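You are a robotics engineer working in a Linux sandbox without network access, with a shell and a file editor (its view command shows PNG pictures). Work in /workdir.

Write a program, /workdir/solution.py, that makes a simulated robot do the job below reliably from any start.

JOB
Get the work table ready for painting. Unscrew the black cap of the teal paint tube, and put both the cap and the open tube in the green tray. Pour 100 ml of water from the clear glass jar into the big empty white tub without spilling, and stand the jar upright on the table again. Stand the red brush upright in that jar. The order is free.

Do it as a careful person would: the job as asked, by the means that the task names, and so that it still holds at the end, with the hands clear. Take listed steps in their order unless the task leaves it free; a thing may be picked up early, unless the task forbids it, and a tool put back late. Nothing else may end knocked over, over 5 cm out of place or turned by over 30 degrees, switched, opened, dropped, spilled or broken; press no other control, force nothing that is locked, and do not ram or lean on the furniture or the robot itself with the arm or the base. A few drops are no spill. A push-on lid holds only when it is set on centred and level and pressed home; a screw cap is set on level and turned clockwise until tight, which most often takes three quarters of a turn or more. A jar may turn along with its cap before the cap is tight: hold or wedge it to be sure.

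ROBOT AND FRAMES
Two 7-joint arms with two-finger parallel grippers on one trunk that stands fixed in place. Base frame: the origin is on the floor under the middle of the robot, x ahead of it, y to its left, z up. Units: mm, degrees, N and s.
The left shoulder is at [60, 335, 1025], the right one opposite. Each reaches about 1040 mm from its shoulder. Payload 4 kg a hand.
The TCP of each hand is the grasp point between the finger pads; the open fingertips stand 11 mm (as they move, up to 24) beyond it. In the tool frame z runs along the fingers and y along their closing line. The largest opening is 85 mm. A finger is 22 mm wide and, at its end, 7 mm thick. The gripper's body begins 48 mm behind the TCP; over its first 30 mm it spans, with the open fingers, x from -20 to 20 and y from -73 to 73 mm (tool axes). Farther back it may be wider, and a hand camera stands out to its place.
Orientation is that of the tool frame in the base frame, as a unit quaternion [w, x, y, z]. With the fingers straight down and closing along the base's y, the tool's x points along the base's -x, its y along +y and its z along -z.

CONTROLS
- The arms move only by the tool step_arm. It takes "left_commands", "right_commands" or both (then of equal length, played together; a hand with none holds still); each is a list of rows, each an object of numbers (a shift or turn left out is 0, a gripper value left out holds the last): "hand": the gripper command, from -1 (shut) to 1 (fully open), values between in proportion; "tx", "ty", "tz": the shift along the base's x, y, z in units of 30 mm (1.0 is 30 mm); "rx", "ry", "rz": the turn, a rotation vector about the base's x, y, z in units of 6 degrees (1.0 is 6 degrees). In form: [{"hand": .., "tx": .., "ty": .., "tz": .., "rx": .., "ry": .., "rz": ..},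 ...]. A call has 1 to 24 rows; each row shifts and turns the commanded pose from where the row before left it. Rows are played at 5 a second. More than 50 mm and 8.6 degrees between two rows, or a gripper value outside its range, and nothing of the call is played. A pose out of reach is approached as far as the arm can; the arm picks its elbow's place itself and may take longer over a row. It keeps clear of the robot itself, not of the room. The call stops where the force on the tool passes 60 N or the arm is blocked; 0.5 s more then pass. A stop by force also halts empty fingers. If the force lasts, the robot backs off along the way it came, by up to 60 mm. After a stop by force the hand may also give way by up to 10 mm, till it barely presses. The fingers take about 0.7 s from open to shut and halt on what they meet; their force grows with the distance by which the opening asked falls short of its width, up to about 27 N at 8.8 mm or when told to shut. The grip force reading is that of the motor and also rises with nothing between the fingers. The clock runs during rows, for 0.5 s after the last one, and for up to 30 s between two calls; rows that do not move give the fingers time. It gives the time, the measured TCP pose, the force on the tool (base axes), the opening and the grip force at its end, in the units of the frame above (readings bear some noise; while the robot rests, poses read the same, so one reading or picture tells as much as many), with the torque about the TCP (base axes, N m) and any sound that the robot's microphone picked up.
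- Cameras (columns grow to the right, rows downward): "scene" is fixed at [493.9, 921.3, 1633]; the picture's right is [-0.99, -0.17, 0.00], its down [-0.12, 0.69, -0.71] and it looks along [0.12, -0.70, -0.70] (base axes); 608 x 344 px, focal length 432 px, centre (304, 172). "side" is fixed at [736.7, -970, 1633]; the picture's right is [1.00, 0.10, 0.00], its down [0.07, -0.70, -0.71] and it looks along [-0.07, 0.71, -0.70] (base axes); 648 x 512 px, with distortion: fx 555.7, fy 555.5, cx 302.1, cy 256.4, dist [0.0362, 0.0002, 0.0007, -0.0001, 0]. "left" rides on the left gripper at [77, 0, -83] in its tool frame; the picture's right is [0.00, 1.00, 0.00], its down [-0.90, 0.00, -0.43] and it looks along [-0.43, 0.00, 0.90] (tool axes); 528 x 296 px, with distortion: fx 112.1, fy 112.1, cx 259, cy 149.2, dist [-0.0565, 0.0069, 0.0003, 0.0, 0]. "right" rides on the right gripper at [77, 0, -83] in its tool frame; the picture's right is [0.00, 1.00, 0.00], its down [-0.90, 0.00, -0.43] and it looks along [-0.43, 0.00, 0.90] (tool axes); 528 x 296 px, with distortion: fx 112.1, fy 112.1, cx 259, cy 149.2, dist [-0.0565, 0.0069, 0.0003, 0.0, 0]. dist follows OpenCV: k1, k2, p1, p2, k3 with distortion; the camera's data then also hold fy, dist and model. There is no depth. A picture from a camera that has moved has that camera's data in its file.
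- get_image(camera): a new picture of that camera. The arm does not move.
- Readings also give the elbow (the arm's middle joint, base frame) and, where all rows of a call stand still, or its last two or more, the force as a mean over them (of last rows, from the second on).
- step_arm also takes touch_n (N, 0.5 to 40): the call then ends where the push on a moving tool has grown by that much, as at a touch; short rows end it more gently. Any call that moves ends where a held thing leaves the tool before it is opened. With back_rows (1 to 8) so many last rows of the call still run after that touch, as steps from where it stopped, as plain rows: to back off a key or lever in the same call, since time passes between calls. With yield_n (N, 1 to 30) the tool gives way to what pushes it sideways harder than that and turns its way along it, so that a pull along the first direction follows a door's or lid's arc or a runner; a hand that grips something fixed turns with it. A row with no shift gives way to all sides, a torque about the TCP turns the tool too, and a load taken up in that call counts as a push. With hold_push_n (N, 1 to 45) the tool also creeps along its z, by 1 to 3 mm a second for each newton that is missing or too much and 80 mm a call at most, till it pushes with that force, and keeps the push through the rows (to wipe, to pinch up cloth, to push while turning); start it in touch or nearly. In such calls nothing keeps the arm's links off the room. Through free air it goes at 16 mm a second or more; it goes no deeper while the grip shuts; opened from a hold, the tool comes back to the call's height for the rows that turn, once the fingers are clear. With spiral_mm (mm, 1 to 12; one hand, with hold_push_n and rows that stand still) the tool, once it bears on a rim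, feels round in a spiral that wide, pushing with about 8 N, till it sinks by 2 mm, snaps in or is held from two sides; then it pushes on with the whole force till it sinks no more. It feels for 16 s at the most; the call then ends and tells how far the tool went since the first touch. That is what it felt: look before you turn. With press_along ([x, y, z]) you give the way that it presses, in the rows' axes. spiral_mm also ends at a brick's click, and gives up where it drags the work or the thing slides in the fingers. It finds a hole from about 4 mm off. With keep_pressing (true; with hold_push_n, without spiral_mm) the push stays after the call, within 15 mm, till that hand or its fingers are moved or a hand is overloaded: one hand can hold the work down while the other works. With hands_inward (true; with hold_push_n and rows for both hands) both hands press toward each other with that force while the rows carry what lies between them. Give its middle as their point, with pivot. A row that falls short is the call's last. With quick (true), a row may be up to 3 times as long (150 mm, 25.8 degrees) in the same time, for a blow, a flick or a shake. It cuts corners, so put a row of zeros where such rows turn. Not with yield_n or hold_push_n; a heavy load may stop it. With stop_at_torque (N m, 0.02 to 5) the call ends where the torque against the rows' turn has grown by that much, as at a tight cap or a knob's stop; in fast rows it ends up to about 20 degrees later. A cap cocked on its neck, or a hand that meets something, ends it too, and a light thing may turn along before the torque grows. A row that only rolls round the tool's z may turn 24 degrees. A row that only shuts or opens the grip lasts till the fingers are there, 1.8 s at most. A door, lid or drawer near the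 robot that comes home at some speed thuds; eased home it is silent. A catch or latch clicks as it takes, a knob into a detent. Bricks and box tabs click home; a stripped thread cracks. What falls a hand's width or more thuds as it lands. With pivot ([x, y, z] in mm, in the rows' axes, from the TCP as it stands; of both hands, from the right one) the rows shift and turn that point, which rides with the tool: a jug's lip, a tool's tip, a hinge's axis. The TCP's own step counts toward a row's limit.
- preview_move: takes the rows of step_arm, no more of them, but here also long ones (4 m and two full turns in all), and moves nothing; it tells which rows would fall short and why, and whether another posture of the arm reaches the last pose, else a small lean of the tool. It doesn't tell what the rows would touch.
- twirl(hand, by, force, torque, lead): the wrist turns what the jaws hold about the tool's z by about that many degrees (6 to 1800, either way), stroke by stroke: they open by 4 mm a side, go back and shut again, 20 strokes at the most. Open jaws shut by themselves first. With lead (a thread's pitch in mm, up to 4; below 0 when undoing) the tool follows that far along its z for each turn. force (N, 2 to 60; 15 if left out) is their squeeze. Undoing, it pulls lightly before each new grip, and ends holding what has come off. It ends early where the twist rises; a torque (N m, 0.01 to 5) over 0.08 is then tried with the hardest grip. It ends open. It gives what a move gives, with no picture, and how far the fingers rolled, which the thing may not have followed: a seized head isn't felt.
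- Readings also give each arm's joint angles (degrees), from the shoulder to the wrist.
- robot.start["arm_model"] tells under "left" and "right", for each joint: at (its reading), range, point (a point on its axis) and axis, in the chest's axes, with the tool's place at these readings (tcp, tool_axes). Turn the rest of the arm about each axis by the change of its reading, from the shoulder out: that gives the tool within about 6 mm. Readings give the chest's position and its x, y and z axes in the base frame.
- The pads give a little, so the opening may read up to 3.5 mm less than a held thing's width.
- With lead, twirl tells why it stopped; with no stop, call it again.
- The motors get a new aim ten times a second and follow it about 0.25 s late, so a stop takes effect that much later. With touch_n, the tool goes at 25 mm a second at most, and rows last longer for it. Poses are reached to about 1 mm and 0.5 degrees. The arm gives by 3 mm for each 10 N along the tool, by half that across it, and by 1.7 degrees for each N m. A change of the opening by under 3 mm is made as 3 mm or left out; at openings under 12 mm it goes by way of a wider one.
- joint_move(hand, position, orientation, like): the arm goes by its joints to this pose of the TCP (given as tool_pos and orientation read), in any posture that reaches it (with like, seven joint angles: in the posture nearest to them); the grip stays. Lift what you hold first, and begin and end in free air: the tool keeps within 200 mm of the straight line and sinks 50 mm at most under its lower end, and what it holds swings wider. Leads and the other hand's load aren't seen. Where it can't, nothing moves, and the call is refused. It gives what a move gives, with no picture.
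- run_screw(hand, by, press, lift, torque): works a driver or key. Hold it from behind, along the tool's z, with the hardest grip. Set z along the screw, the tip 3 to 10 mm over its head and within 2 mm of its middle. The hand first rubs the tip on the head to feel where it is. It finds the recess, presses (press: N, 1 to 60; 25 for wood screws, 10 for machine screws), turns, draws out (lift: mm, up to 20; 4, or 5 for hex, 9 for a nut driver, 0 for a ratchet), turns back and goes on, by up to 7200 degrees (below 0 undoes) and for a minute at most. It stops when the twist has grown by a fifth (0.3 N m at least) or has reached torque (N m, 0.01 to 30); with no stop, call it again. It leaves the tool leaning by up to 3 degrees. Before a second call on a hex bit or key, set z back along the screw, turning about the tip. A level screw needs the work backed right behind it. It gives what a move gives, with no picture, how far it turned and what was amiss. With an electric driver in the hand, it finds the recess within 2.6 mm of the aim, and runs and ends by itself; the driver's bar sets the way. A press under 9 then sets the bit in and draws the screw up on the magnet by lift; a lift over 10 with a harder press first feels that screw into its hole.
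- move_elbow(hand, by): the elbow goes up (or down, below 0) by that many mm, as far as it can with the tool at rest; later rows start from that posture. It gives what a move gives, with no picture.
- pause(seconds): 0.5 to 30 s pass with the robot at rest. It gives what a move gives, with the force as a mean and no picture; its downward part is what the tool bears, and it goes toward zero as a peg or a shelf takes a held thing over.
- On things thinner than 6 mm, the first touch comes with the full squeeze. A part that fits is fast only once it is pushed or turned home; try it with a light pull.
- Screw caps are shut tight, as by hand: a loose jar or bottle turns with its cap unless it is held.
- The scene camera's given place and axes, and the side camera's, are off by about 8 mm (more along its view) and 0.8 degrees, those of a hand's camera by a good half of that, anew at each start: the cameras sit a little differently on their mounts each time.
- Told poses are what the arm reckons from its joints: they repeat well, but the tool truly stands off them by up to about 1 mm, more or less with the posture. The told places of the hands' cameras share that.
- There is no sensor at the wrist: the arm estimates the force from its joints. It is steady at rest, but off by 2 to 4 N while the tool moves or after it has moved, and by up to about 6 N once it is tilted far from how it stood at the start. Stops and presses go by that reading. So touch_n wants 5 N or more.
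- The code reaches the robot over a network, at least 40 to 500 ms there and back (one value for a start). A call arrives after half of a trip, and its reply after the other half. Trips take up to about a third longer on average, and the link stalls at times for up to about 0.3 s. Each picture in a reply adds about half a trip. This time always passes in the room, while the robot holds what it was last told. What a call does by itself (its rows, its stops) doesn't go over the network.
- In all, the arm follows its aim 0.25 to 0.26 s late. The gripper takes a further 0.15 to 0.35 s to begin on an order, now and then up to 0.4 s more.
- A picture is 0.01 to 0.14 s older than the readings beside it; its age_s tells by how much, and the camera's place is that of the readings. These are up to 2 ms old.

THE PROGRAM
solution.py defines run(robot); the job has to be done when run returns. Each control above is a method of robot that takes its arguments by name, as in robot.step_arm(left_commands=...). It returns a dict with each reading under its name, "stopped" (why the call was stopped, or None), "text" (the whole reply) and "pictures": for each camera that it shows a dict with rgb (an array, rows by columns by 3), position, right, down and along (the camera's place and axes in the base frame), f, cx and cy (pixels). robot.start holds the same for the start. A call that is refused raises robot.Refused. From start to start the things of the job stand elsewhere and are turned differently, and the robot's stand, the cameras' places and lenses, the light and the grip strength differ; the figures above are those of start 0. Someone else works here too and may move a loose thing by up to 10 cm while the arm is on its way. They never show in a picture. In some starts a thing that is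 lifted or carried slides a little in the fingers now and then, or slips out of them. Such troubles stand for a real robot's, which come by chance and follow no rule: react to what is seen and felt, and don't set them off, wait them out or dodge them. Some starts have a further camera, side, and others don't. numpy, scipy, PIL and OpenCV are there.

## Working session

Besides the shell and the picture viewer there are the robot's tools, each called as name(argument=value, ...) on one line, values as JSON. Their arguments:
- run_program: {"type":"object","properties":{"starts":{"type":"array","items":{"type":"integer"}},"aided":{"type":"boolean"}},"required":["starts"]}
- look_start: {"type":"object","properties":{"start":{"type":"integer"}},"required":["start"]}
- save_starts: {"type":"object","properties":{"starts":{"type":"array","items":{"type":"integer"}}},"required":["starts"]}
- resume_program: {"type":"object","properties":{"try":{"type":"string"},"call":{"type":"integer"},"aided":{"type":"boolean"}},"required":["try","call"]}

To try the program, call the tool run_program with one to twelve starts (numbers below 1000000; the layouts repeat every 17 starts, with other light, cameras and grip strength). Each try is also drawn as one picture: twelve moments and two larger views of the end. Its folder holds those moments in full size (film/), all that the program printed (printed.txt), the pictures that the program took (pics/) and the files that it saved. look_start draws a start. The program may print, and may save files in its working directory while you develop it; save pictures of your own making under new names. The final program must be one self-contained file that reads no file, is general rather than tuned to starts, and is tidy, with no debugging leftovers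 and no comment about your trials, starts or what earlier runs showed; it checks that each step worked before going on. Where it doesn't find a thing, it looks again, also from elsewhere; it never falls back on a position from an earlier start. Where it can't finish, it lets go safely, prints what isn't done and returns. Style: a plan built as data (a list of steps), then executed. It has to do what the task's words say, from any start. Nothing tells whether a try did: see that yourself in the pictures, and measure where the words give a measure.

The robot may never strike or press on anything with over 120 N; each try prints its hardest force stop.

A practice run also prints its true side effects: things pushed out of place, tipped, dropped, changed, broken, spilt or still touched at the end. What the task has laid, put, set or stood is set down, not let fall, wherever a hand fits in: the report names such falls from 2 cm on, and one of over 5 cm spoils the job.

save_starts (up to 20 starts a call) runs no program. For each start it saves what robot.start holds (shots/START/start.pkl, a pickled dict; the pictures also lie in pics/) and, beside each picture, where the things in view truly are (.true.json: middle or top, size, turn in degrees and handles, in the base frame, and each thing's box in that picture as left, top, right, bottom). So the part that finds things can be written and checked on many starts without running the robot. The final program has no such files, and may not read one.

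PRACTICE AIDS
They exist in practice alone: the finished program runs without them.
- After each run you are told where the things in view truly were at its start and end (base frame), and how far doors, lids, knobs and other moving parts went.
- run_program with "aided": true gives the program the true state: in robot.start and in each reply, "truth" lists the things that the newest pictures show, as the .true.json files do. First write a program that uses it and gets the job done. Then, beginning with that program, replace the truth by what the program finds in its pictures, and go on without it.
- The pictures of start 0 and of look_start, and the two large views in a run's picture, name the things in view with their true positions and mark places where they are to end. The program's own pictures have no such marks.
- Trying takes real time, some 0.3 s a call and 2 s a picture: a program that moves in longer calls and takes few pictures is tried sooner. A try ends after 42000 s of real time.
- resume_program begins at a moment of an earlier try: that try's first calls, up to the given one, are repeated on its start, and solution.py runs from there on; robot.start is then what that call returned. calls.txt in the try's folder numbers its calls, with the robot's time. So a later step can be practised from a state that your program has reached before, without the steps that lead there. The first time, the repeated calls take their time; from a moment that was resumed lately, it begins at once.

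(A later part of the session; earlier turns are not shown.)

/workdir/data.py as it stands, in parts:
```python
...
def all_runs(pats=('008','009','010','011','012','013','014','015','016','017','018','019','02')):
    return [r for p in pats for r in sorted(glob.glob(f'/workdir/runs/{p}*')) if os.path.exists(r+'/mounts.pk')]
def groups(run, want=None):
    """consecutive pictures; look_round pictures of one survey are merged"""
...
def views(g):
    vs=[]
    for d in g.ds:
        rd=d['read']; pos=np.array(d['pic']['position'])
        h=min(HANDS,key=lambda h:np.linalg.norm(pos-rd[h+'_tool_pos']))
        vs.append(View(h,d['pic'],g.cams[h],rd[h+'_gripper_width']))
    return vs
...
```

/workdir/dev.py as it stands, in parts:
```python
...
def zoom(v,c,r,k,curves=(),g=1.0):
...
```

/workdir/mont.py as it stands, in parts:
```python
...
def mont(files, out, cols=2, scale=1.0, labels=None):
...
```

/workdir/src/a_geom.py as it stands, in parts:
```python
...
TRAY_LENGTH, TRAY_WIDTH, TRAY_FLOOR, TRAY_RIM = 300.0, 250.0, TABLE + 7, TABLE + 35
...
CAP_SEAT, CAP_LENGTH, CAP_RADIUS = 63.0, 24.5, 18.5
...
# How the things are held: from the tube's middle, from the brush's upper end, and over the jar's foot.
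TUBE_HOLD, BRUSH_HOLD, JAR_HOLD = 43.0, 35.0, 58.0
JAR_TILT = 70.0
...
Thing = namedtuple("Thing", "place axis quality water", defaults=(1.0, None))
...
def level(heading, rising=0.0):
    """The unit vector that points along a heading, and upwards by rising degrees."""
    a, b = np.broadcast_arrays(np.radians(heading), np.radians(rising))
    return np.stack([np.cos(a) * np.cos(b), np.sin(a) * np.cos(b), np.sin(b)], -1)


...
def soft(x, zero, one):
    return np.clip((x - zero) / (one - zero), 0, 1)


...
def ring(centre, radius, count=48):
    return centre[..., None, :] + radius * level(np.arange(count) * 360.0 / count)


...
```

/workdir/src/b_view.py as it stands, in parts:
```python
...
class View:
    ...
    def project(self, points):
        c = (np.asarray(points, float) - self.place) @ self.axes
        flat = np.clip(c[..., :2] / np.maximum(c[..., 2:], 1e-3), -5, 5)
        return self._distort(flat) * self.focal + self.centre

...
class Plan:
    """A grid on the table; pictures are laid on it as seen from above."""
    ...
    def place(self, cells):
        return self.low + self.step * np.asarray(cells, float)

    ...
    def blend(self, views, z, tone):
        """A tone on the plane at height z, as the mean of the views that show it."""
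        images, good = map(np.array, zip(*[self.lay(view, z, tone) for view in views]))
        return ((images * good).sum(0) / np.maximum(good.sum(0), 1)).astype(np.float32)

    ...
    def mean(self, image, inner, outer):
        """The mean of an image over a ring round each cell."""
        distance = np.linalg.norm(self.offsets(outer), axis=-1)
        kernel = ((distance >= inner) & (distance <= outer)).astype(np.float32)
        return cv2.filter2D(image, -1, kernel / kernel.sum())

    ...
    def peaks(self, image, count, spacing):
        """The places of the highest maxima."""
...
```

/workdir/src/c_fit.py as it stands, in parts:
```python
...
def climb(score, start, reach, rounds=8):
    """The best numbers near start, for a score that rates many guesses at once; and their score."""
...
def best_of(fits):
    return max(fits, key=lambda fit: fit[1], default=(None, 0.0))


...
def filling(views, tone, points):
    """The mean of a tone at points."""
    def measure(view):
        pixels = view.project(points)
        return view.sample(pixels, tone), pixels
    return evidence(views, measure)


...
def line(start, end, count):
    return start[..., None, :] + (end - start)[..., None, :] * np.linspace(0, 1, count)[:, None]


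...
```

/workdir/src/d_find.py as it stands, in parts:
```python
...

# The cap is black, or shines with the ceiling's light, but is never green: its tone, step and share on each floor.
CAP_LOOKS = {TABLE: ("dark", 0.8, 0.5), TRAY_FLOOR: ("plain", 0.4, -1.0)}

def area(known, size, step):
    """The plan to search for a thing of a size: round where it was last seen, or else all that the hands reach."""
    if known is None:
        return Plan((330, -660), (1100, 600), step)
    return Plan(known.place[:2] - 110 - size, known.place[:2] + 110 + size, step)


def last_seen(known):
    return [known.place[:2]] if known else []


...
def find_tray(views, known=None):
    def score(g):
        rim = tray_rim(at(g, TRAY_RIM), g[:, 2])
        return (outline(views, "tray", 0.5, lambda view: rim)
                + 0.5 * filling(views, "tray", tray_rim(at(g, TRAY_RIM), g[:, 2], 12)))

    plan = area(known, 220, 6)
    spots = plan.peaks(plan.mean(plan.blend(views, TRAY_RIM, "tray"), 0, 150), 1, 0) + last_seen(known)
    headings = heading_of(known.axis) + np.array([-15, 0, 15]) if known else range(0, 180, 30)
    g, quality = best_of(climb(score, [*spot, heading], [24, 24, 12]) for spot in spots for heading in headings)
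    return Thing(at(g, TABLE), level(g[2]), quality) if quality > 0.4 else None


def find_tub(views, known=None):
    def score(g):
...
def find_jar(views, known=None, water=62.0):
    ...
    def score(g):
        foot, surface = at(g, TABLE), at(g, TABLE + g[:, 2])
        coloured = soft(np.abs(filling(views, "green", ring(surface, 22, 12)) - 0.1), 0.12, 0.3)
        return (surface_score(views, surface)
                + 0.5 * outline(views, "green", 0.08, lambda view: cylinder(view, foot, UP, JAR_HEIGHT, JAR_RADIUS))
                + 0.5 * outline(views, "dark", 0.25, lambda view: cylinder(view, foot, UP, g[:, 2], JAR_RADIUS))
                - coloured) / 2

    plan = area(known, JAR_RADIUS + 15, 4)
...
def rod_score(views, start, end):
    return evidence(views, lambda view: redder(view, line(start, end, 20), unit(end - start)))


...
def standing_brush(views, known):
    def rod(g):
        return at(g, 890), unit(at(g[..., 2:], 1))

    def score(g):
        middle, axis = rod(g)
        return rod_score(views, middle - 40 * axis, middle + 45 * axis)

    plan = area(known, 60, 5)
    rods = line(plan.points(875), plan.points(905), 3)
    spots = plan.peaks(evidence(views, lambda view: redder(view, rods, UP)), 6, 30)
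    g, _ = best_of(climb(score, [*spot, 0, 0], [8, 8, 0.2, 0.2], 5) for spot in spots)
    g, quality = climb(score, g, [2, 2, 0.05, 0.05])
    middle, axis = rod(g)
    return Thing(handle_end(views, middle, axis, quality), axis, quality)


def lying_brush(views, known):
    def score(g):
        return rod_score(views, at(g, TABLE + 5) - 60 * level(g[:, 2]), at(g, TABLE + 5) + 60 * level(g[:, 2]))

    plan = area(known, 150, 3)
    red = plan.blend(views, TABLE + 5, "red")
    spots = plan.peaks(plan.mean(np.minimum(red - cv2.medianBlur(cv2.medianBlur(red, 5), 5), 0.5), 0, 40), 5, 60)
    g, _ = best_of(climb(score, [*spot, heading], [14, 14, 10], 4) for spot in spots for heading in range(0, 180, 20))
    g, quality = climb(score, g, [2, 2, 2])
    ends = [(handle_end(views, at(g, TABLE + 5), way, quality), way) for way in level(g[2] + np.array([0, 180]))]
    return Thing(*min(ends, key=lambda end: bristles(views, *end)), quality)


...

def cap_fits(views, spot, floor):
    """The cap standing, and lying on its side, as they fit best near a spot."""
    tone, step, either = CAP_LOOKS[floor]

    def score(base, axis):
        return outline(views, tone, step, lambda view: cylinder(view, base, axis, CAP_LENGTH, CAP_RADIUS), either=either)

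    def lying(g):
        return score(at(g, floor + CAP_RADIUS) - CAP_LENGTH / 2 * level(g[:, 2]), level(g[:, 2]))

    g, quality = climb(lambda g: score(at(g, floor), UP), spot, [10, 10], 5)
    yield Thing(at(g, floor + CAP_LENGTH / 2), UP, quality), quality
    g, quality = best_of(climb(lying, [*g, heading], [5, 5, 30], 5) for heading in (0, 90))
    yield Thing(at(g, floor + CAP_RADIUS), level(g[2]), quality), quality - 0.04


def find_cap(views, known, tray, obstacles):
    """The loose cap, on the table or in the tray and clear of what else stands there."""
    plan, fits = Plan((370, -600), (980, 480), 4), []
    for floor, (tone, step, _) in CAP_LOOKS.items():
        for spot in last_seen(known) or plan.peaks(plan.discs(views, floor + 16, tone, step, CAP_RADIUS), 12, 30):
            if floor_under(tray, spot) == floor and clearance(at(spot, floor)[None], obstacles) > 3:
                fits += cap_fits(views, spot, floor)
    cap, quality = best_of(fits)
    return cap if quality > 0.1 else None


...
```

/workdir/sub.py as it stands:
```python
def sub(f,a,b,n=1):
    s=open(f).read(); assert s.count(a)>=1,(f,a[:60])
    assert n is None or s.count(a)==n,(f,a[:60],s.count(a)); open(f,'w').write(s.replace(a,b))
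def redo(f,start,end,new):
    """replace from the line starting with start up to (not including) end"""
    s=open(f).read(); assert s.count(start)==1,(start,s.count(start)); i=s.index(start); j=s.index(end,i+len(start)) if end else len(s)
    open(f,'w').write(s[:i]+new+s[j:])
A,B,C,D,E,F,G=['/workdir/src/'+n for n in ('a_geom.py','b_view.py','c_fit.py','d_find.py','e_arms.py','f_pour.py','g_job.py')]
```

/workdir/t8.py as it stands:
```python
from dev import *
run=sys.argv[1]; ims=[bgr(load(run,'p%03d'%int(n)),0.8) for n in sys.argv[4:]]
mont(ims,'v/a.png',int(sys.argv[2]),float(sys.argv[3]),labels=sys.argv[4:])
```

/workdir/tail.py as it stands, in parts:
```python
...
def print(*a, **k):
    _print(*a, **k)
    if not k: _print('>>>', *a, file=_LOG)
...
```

```bash
cd /workdir && python3 - <<'EOF'
from sub import *
redo(D,'def area(','def last_seen','''def area(known, size, step, y=(-660, 600)):
    """The plan to search for a thing of a size: round where it was last seen, or else all that can be reached."""
    if known is None:
        return Plan((330, y[0]), (1050, y[1]), step)
    return Plan(known.place[:2] - 110 - size, known.place[:2] + 110 + size, step)


''')
sub(D,'plan, fits = Plan((370, -600), (980, 480), 4), []','plan, fits = area(None, CAP_RADIUS, 4, RIGHT_REACH), []')
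sub(D,'area(known, 60, 5)','area(known, 60, 5, LEFT_REACH)')
sub(D,'area(known, 150, 3)','area(known, 150, 3, LEFT_REACH)')
sub(D,"# The cap is black","# From where to where along y each hand can take things.\nLEFT_REACH, RIGHT_REACH = (-380, 480), (-620, 440)\n\n# The cap is black")
redo(D,'    return Thing(*min(ends','def cap_fits','''    end, axis = max(ends, key=lambda end: filling(views, "blue", line(end[0] + 42 * end[1], end[0] + 54 * end[1], 6)))
    return Thing(end, axis, quality)


def find_brush(views, known=None):
    """The red brush, standing in something or lying on the table: its place is that of the handle's end."""
    fits = (finder(views, known) for finder in (standing_brush, lying_brush))
    return next((brush for brush in fits if brush.quality > 0.42), None)


''')
sub(D,'def lying_brush(views, known):\n','def lying_brush(views, known):\n    """Of the red handle\'s two ends, the free one has no tan bristles beyond it."""\n')
sub(A,'TUBE_HOLD, BRUSH_HOLD, JAR_HOLD = 43.0, 35.0, 58.0','TUBE_HOLD, BRUSH_HOLD, JAR_HOLD = 43.0, 55.0, 58.0')
EOF
OMP_NUM_THREADS=1 python3 e10.py brush 011; OMP_NUM_THREADS=1 python3 e10.py jar 011,009_start43;OMP_NUM_THREADS=1 python3 e10.py tub 011,009;  OMP_NUM_THREADS=1 python3 e10.py tray 011
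```

```text
011/40:72  close_in  FAR q0.72! 0.1s da34.7 dz 7.1 | moved  FAR q0.80!  FAR q0.81!  FAR q0.80!
011/48:91  close_in  FAR q0.83! 0.1s da52.3 dz-13.9 | moved  2.6 q0.76   FAR q0.84!  FAR q0.84!
011/49:99  close_in  FAR q0.73! 0.1s da50.5 dz-17.3 | moved  FAR q0.71!  FAR q0.72!  FAR q0.75!
011/52:72  close_in  FAR q0.78! 0.1s da50.4 dz-37.5 | moved  FAR q0.77!  FAR q0.78!  FAR q0.78!
011/53:98  close_in  1.1 q0.62  0.1s da 1.2 dz 2.1 | moved  0.9 q0.62   1.0 q0.62   1.0 q0.62 
011/54:73  close_in  3.2 q0.60  0.1s da 3.1 dz 0.7 | moved  3.1 q0.60   3.4 q0.60   3.1 q0.60 
011/55:145 close_in  FAR q0.86! 0.1s da50.3 dz-15.1 | moved  FAR q0.83!  FAR q0.86!  FAR q0.84!
011/56:73  close_in  FAR q0.84! 0.1s da51.4 dz-10.0 | moved  FAR q0.77!  FAR q0.83!  FAR q0.84!
011/58:99  close_in  FAR q0.87! 0.1s da52.5 dz-25.4 | moved  FAR q0.87!  FAR q0.87!  FAR q0.87!
011/59:73  close_in  FAR q0.71! 0.1s da52.5 dz-16.3 | moved  FAR q0.70!  FAR q0.71!  FAR q0.71!
011/60:72  close_in  FAR q0.84! 0.1s da52.4 dz-21.1 | moved  FAR q0.82!  FAR q0.84!  FAR q0.73!
011/61:72  close_in  FAR q0.73! 0.1s da45.6 dz-18.8 | moved  FAR q0.74!  FAR q0.74!  FAR q0.73!
011/40:56  close_in  5.5 q0.41  0.1s | moved  5.7 q0.41   5.6 q0.41   5.5 q0.41 
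011/40:58  close_in  1.6 q0.42  0.1s | moved  1.7 q0.42   1.6 q0.42   1.8 q0.42 
011/40:78  take_bru  4.1 q0.54  0.1s | moved  4.4 q0.54   4.4 q0.54   4.7 q0.54 
011/48:75  close_in  0.4 q0.66  0.1s | moved  0.2 q0.66   0.1 q0.66   0.2 q0.66 
011/48:77  close_in  0.3 q0.63  0.1s | moved  0.3 q0.63   0.3 q0.63   0.3 q0.63 
011/48:97  take_bru  0.7 q0.60  0.1s | moved  0.6 q0.60   0.7 q0.60   1.6 q0.60 
011/49:82  close_in  2.4 q0.52  0.1s | moved  2.7 q0.52   2.7 q0.52   3.1 q0.52 
011/49:84  close_in  3.0 q0.54  0.1s | moved  3.1 q0.54   3.2 q0.54   3.2 q0.54 
011/49:105 take_bru  2.5 q0.55  0.1s | moved  2.2 q0.55   2.4 q0.55   2.0 q0.55 
011/52:56  close_in  1.3 q0.44  0.1s | moved  1.1 q0.44   0.9 q0.44   1.1 q0.44 
011/52:58  close_in  1.3 q0.44  0.1s | moved  1.5 q0.44   1.3 q0.44   1.3 q0.44 
011/53:82  close_in  3.1 q0.45  0.1s | moved  3.1 q0.45   3.0 q0.45   3.1 q0.45 
011/53:84  close_in  2.8 q0.44  0.1s | moved  2.6 q0.44   2.4 q0.44   2.9 q0.44 
011/53:104 take_bru  6.9 q0.55  0.1s | moved  6.0 q0.55   6.4 q0.55   6.8 q0.55 
011/54:56  close_in  5.6 q0.47  0.1s | moved  5.5 q0.47   5.6 q0.47   5.5 q0.47 
011/54:58  close_in  2.7 q0.49  0.1s | moved  2.6 q0.49   2.8 q0.49   2.8 q0.49 
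011/54:79  take_bru  8.9 q0.50  0.1s | moved  8.9 q0.50   9.0 q0.50   9.1 q0.50!
011/55:82  close_in  4.1 q0.50  0.1s | moved  3.9 q0.50   4.2 q0.50   4.2 q0.50 
011/55:84  close_in  4.6 q0.42  0.1s | moved  4.5 q0.42   4.4 q0.42   4.4 q0.42 
011/55:151 take_bru  5.2 q0.52  0.1s | moved  5.1 q0.52   5.0 q0.52   5.1 q0.52 
011/56:56  close_in  2.0 q0.53  0.1s | moved  2.4 q0.53   2.3 q0.53   2.3 q0.53 
011/56:58  close_in  0.8 q0.55  0.1s | moved  0.8 q0.55   0.8 q0.55   0.9 q0.55 
011/56:79  take_bru  7.0 q0.60  0.1s | moved  7.2 q0.60   7.4 q0.60   7.1 q0.60 
011/58:82  close_in  4.5 q0.56  0.1s | moved  4.7 q0.56   4.4 q0.56   4.4 q0.56 
011/58:84  close_in  2.8 q0.53  0.1s | moved  2.6 q0.53   2.6 q0.53   2.6 q0.53 
011/58:105 take_bru  5.0 q0.51  0.1s | moved  4.9 q0.51   5.0 q0.51   5.0 q0.51 
011/59:56  close_in  4.3 q0.54  0.1s | moved  4.0 q0.54   4.0 q0.54   4.0 q0.54 
011/59:58  close_in  2.2 q0.53  0.1s | moved  2.2 q0.53   2.2 q0.53   2.2 q0.53 
011/60:56  close_in  7.2 q0.56  0.1s | moved  7.2 q0.56   7.4 q0.56   6.9 q0.56 
011/60:58  close_in  2.6 q0.52  0.1s | moved  2.6 q0.52   2.4 q0.52   2.7 q0.52 
011/60:78  take_bru  6.5 q0.52  0.1s | moved  6.3 q0.52   6.3 q0.52   6.1 q0.52 
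011/61:56  close_in  1.6 q0.53  0.1s | moved  1.7 q0.53   1.7 q0.53   1.5 q0.53 
011/61:58  close_in  0.1 q0.53  0.1s | moved  0.2 q0.53   0.3 q0.53   0.2 q0.53 
011/61:78  take_bru  6.2 q0.53  0.1s | moved  6.1 q0.53   6.1 q0.53   6.7 q0.53 
009/43:70  close_in  9.6 q0.52! 0.1s | moved  9.4 q0.52!  9.6 q0.52!  9.7 q0.52!
009/43:72  close_in  5.1 q0.50  0.1s | moved  5.1 q0.50   5.2 q0.50   5.0 q0.50 
011/40:63  pour      1.9 q0.79  0.0s | moved  2.2 q0.79   2.1 q0.79   2.1 q0.79 
011/48:82  pour      4.5 q0.85  0.0s | moved  4.8 q0.85   5.0 q0.85   4.7 q0.85 
011/49:90  pour      1.1 q0.78  0.0s | moved  1.2 q0.78   1.4 q0.78   1.4 q0.78 
011/52:63  pour      1.2 q0.82  0.0s | moved  1.0 q0.82   1.2 q0.82   1.0 q0.82 
011/53:89  pour      2.3 q0.95  0.0s | moved  2.0 q0.95   2.0 q0.95   2.2 q0.95 
011/54:64  pour      5.8 q0.85  0.0s | moved  5.6 q0.85   5.7 q0.85   5.8 q0.85 
011/55:89  pour      1.2 q0.78  0.0s | moved  1.3 q0.78   1.4 q0.78   1.1 q0.78 
011/55:96  pour      1.1 q0.78  0.0s | moved  1.1 q0.78   1.0 q0.78   1.0 q0.78 
011/56:64  pour      1.9 q0.82  0.0s | moved  1.6 q0.82   1.9 q0.82   1.6 q0.82 
011/58:90  pour      1.7 q0.79  0.0s | moved  1.4 q0.79   1.6 q0.79   1.6 q0.79 
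011/59:64  pour      0.5 q0.78  0.0s | moved  0.6 q0.78   0.5 q0.78   0.6 q0.78 
011/60:63  pour      0.9 q0.87  0.0s | moved  1.1 q0.87   0.9 q0.87   0.8 q0.87 
011/61:63  pour      1.4 q0.34  0.0s | moved  1.3 q0.34   0.8 q0.34   1.6 q0.34 
009/40:139 pour      0.9 q0.88  0.0s | moved  0.9 q0.88   1.0 q0.88   0.9 q0.88 
009/40:141 pour      1.0 q0.85  0.0s | moved  1.0 q0.85   1.0 q0.85   0.9 q0.85 
009/41:78  pour      5.1 q0.74  0.0s | moved  4.9 q0.74   5.0 q0.74   5.1 q0.74 
009/42:93  pour      0.4 q0.78  0.0s | moved  0.3 q0.78   0.2 q0.78   0.4 q0.78 
009/43:77  pour      2.4 q0.78  0.0s | moved  2.4 q0.78   2.5 q0.78   2.3 q0.78 
011/40:35  put_in_t  3.2 q0.88  0.1s da 0.8 | moved  3.2 q0.88   3.1 q0.88   3.0 q0.88 
011/40:43  put_in_t  3.0 q0.95  0.1s da 0.5 | moved  2.9 q0.95   3.0 q0.95   3.0 q0.95 
011/48:47  put_in_t  4.3 q0.91  0.1s da 1.2 | moved  2.7 q0.91   4.2 q0.91   2.8 q0.91 
011/48:62  put_in_t  2.5 q1.22  0.1s da 0.3 | moved  2.6 q1.22   2.5 q1.22   2.6 q1.22 
011/49:36  put_in_t  4.5 q0.97  0.1s da 0.5 | moved  4.4 q0.97   4.6 q0.97   4.5 q0.97 
011/49:61  put_in_t  5.6 q0.95  0.1s da 0.6 | moved  5.4 q0.95   5.5 q0.95   5.5 q0.95 
011/49:69  put_in_t  3.5 q0.87  0.1s da 0.7 | moved  3.7 q0.87   3.5 q0.87   3.7 q0.87 
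011/52:35  put_in_t  3.8 q0.94  0.1s da 0.3 | moved  3.9 q0.94   3.8 q0.94   3.6 q0.94 
011/52:43  put_in_t  2.9 q0.81  0.1s da 0.6 | moved  3.0 q0.81   3.0 q0.81   2.8 q0.81 
011/53:36  put_in_t  1.0 q0.69  0.1s da 0.5 | moved    none        none        none    
011/53:61  put_in_t  1.9 q0.69  0.1s da 0.3 | moved    none        none        none    
011/53:69  put_in_t  2.0 q0.92  0.1s da 0.8 | moved  1.9 q0.92   2.0 q0.92   1.9 q0.92 
011/54:35  put_in_t  1.8 q0.75  0.1s da 0.2 | moved    none     20.5 q0.49!    none    
011/54:43  put_in_t  3.2 q1.07  0.1s da 0.2 | moved  3.1 q1.07   3.3 q1.07   3.1 q1.07 
011/55:36  put_in_t  2.6 q0.85  0.1s da 1.3 | moved  2.7 q0.85   2.5 q0.85   2.6 q0.85 
011/55:61  put_in_t  2.6 q0.87  0.1s da 1.5 | moved  FAR q0.49! 46.5 q0.48! 46.6 q0.48!
011/55:69  put_in_t  3.7 q1.10  0.1s da 0.1 | moved  3.8 q1.10   3.8 q1.10   3.8 q1.10 
011/56:35  put_in_t  2.1 q0.77  0.1s da 0.6 | moved    none        none        none    
011/56:43  put_in_t  3.0 q1.13  0.1s da 0.1 | moved  3.1 q1.13   2.9 q1.13   2.9 q1.13 
011/58:36  put_in_t  4.4 q0.90  0.1s da 0.5 | moved  4.5 q0.90   4.4 q0.90   4.4 q0.90 
011/58:61  put_in_t  4.6 q0.87  0.1s da 0.3 | moved  4.6 q0.87   4.7 q0.87   4.7 q0.87 
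011/58:69  put_in_t  2.2 q0.83  0.1s da 0.5 | moved  2.6 q0.83   2.4 q0.83   2.8 q0.83 
011/59:35  put_in_t  4.1 q0.93  0.1s da 0.6 | moved  3.9 q0.93   4.0 q0.93   3.9 q0.93 
011/59:43  put_in_t  3.1 q0.88  0.1s da 0.9 | moved  3.0 q0.88   3.0 q0.88   3.1 q0.88 
011/60:35  put_in_t  3.2 q0.94  0.1s da 0.7 | moved  3.2 q0.94   3.2 q0.94   3.2 q0.94 
011/60:43  put_in_t  3.4 q0.89  0.1s da 1.3 | moved  3.5 q0.89   3.3 q0.89   3.6 q0.89 
011/61:35  put_in_t  2.6 q0.72  0.1s da 0.9 | moved 53.3 q0.40! 53.4 q0.40! 53.5 q0.40!
011/61:43  put_in_t  1.1 q1.06  0.1s da 0.0 | moved  0.9 q1.06   1.1 q1.06   1.0 q1.06 
```

```bash
cd /workdir && python3 - <<'EOF'
from sub import *
sub(D,'''        return rod_score(views, middle - 40 * axis, middle + 45 * axis)
''','''        return rod_score(views, middle - 40 * axis, middle + 45 * axis) - soft(axis[:, 2], 0.92, 0.6)
''')
sub(D,'''    g, _ = best_of(climb(score, [*spot, 0, 0], [8, 8, 0.2, 0.2], 5) for spot in spots)
''','''    if known:
        spots.append((known.place - 70 * known.axis)[:2])
    g, _ = best_of(climb(score, [*spot, 0, 0], [8, 8, 0.12, 0.12], 5) for spot in spots)
''')
sub(D,'''                - coloured) / 2
''','''                - coloured - 0.1 * soft(np.abs(g[:, 2] - water), 0, 6)) / 2
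''')
sub(D,'''    spots = plan.peaks(plan.mean(plan.blend(views, TRAY_RIM, "tray"), 0, 150), 1, 0) + last_seen(known)
''','''    spots = plan.peaks(plan.mean(plan.blend(views, TRAY_RIM, "tray"), 0, 150), 1, 0)
    if known:
        spots += [known.place[:2], *ring(known.place, 70, 6)[:, :2]]
''')
sub(D,'level(g[2]), quality) if quality > 0.4 else None\n\n\ndef find_tub(','level(g[2]), quality) if quality > 0.52 else None\n\n\ndef find_tub(')
EOF
OMP_NUM_THREADS=1 python3 e10.py brush 011; OMP_NUM_THREADS=1 python3 e10.py jar 011,009_start43 | cut -c1-40 | paste - - - ; OMP_NUM_THREADS=1 python3 e10.py tray 011 | grep -e none -e '!'; python3 t8.py runs/011_start61 2 1.4 63 64 4 13
```

```text
011/40:72  close_in  FAR q0.71! 0.1s da30.2 dz 2.7 | moved  FAR q0.71!  FAR q0.71!  FAR q0.71!
011/48:91  close_in  2.7 q0.76  0.1s da 0.4 dz 0.3 | moved  2.5 q0.76   2.5 q0.76   2.6 q0.76 
011/49:99  close_in  FAR q0.67! 0.1s da29.4 dz-4.4 | moved  FAR q0.67!  FAR q0.67!  FAR q0.67!
011/52:72  close_in  2.1 q0.62  0.1s da 0.8 dz 5.3 | moved  2.1 q0.62   2.1 q0.62   2.2 q0.62 
011/53:98  close_in  0.9 q0.62  0.1s da 1.1 dz 2.1 | moved  1.1 q0.62   1.1 q0.62   1.2 q0.62 
011/54:73  close_in  3.2 q0.60  0.1s da 3.3 dz-0.3 | moved  3.1 q0.60   3.5 q0.60   3.4 q0.60 
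011/55:145 close_in  FAR q0.73! 0.1s da30.0 dz 3.5 | moved  FAR q0.73!  FAR q0.73!  FAR q0.73!
011/56:73  close_in  FAR q0.76! 0.1s da30.3 dz 3.6 | moved  FAR q0.77!  FAR q0.76!  FAR q0.75!
011/58:99  close_in  2.5 q0.72  0.1s da 1.0 dz 0.2 | moved  2.3 q0.72   2.3 q0.72   2.1 q0.72 
011/59:73  close_in  1.5 q0.59  0.1s da 1.0 dz 0.1 | moved  1.3 q0.59   1.4 q0.59   1.6 q0.59 
011/60:72  close_in 98.9 q0.72! 0.1s da29.6 dz-17.4 | moved  FAR q0.73!  FAR q0.73!  FAR q0.73!
011/61:72  close_in  FAR q0.69! 0.1s da29.7 dz-9.3 | moved  FAR q0.69!  FAR q0.70!  FAR q0.69!
011/40:56  close_in  2.0 q0.40  0.1s | m	011/40:58  close_in  1.5 q0.42  0.1s | m	011/40:78  take_bru  2.3 q0.54  0.1s | m
011/48:75  close_in  0.4 q0.66  0.1s | m	011/48:77  close_in  0.7 q0.63  0.1s | m	011/48:97  take_bru  2.1 q0.60  0.1s | m
011/49:82  close_in  3.2 q0.51  0.1s | m	011/49:84  close_in  3.5 q0.53  0.1s | m	011/49:105 take_bru  2.3 q0.54  0.1s | m
011/52:56  close_in  1.3 q0.44  0.1s | m	011/52:58  close_in  1.2 q0.44  0.1s | m	011/53:82  close_in  3.4 q0.45  0.1s | m
011/53:84  close_in  2.5 q0.44  0.1s | m	011/53:104 take_bru  1.3 q0.53  0.1s | m	011/54:56  close_in  3.6 q0.46  0.1s | m
011/54:58  close_in  2.6 q0.49  0.1s | m	011/54:79  take_bru  5.1 q0.49  0.1s | m	011/55:82  close_in  3.4 q0.49  0.1s | m
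011/55:84  close_in  3.7 q0.40  0.1s | m	011/55:151 take_bru  5.3 q0.52  0.1s | m	011/56:56  close_in  1.3 q0.53  0.1s | m
011/56:58  close_in  0.7 q0.54  0.1s | m	011/56:79  take_bru  1.0 q0.58  0.1s | m	011/58:82  close_in  2.1 q0.55  0.1s | m
011/58:84  close_in  1.8 q0.52  0.1s | m	011/58:105 take_bru  3.8 q0.51  0.1s | m	011/59:56  close_in  1.0 q0.52  0.1s | m
011/59:58  close_in  1.0 q0.52  0.1s | m	011/60:56  close_in  1.9 q0.53  0.1s | m	011/60:58  close_in  2.3 q0.52  0.1s | m
011/60:78  take_bru  5.2 q0.51  0.1s | m	011/61:56  close_in  1.5 q0.52  0.1s | m	011/61:58  close_in  0.7 q0.52  0.1s | m
011/61:78  take_bru  2.4 q0.52  0.1s | m	009/43:70  close_in  5.9 q0.49  0.1s | m	009/43:72  close_in  3.8 q0.49  0.1s | m
```

View /workdir/v/a.png

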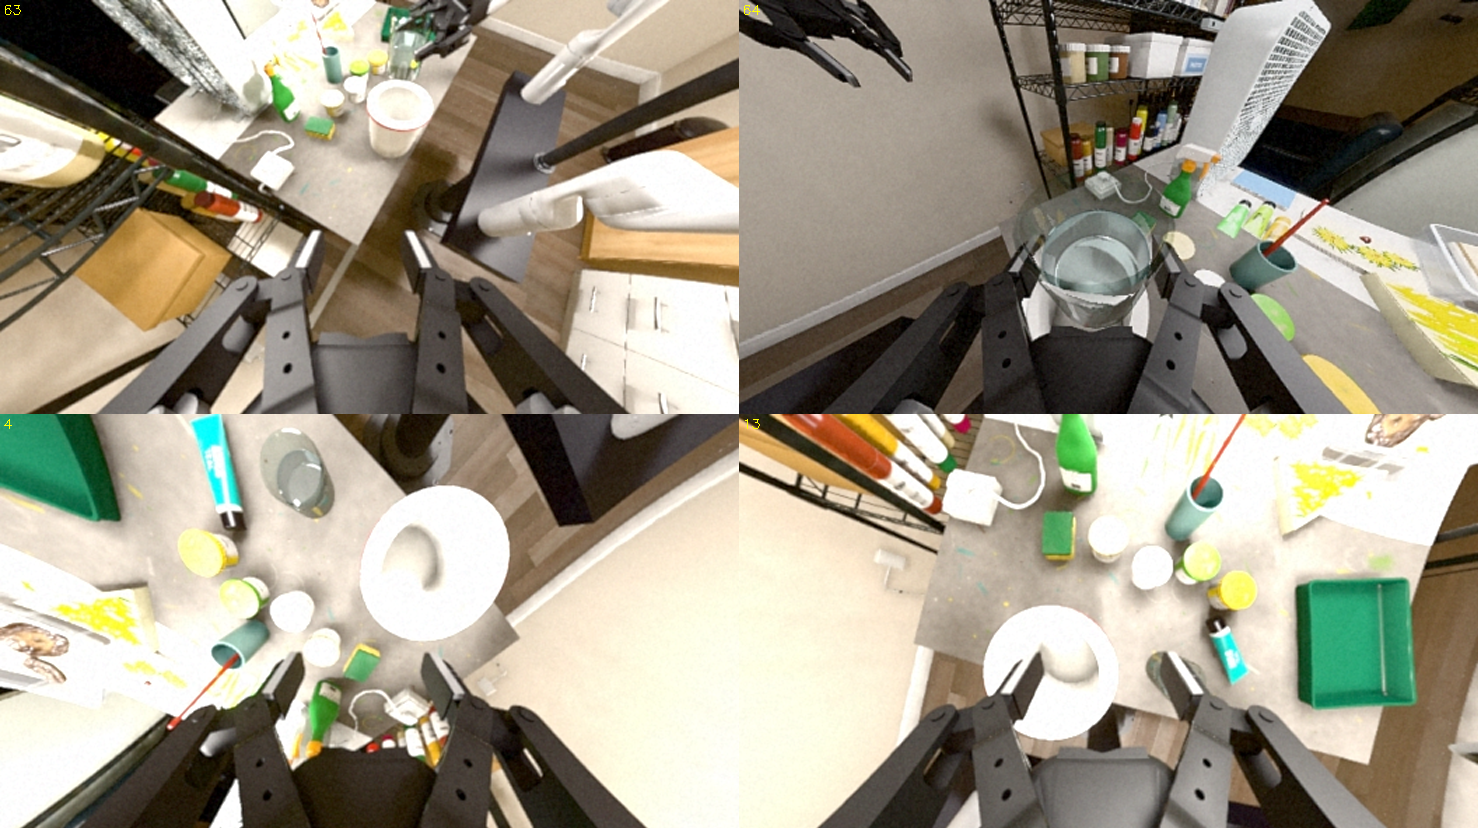

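```bash
cd /workdir && cat > e11.py <<'EOF'
from data import *
ims=[];lab=[]
for tag in sys.argv[1:]:
    r,n=tag.split(':'); r='/workdir/runs/'+r.replace('/','_start')
    g=[g for g in groups(r) if int(n) in g.ns][0]; vs=views(g); k=g.things['brush']
    th=find_brush(vs,k); print(th,k,[v.place for v in vs])
    for v in vs:
        ims.append(zoom(v,(264,148),(264,148),1.5,[v.project(line(t.place,t.place-110*t.axis,12)) for t in (th,k)],0.8)); lab.append(tag+v.hand[0])
mont(ims,'v/a.png',2,1,labels=lab)
EOF
python3 e11.py 011/40:72 011/56:73
```

```text
Thing(place=array([798.06,  51.94, 965.56]), axis=array([-0.26, -0.29,  0.92]), quality=0.710622501373291, water=None) Thing(place=array([885.12, 125.14, 961.95]), axis=array([0.13, 0.05, 0.99]), quality=1.0, water=None) [array([ 844.97,  147.46, 1061.5 ]), array([ 574.73, -144.41, 1060.3 ])]
Thing(place=array([794.37,   1.34, 964.69]), axis=array([-0.27, -0.28,  0.92]), quality=0.7645881652832032, water=None) Thing(place=array([885.12,  75.14, 961.95]), axis=array([0.13, 0.05, 0.99]), quality=1.0, water=None) [array([ 844.33,  102.69, 1068.49]), array([ 574.84, -182.59, 1056.76])]
```

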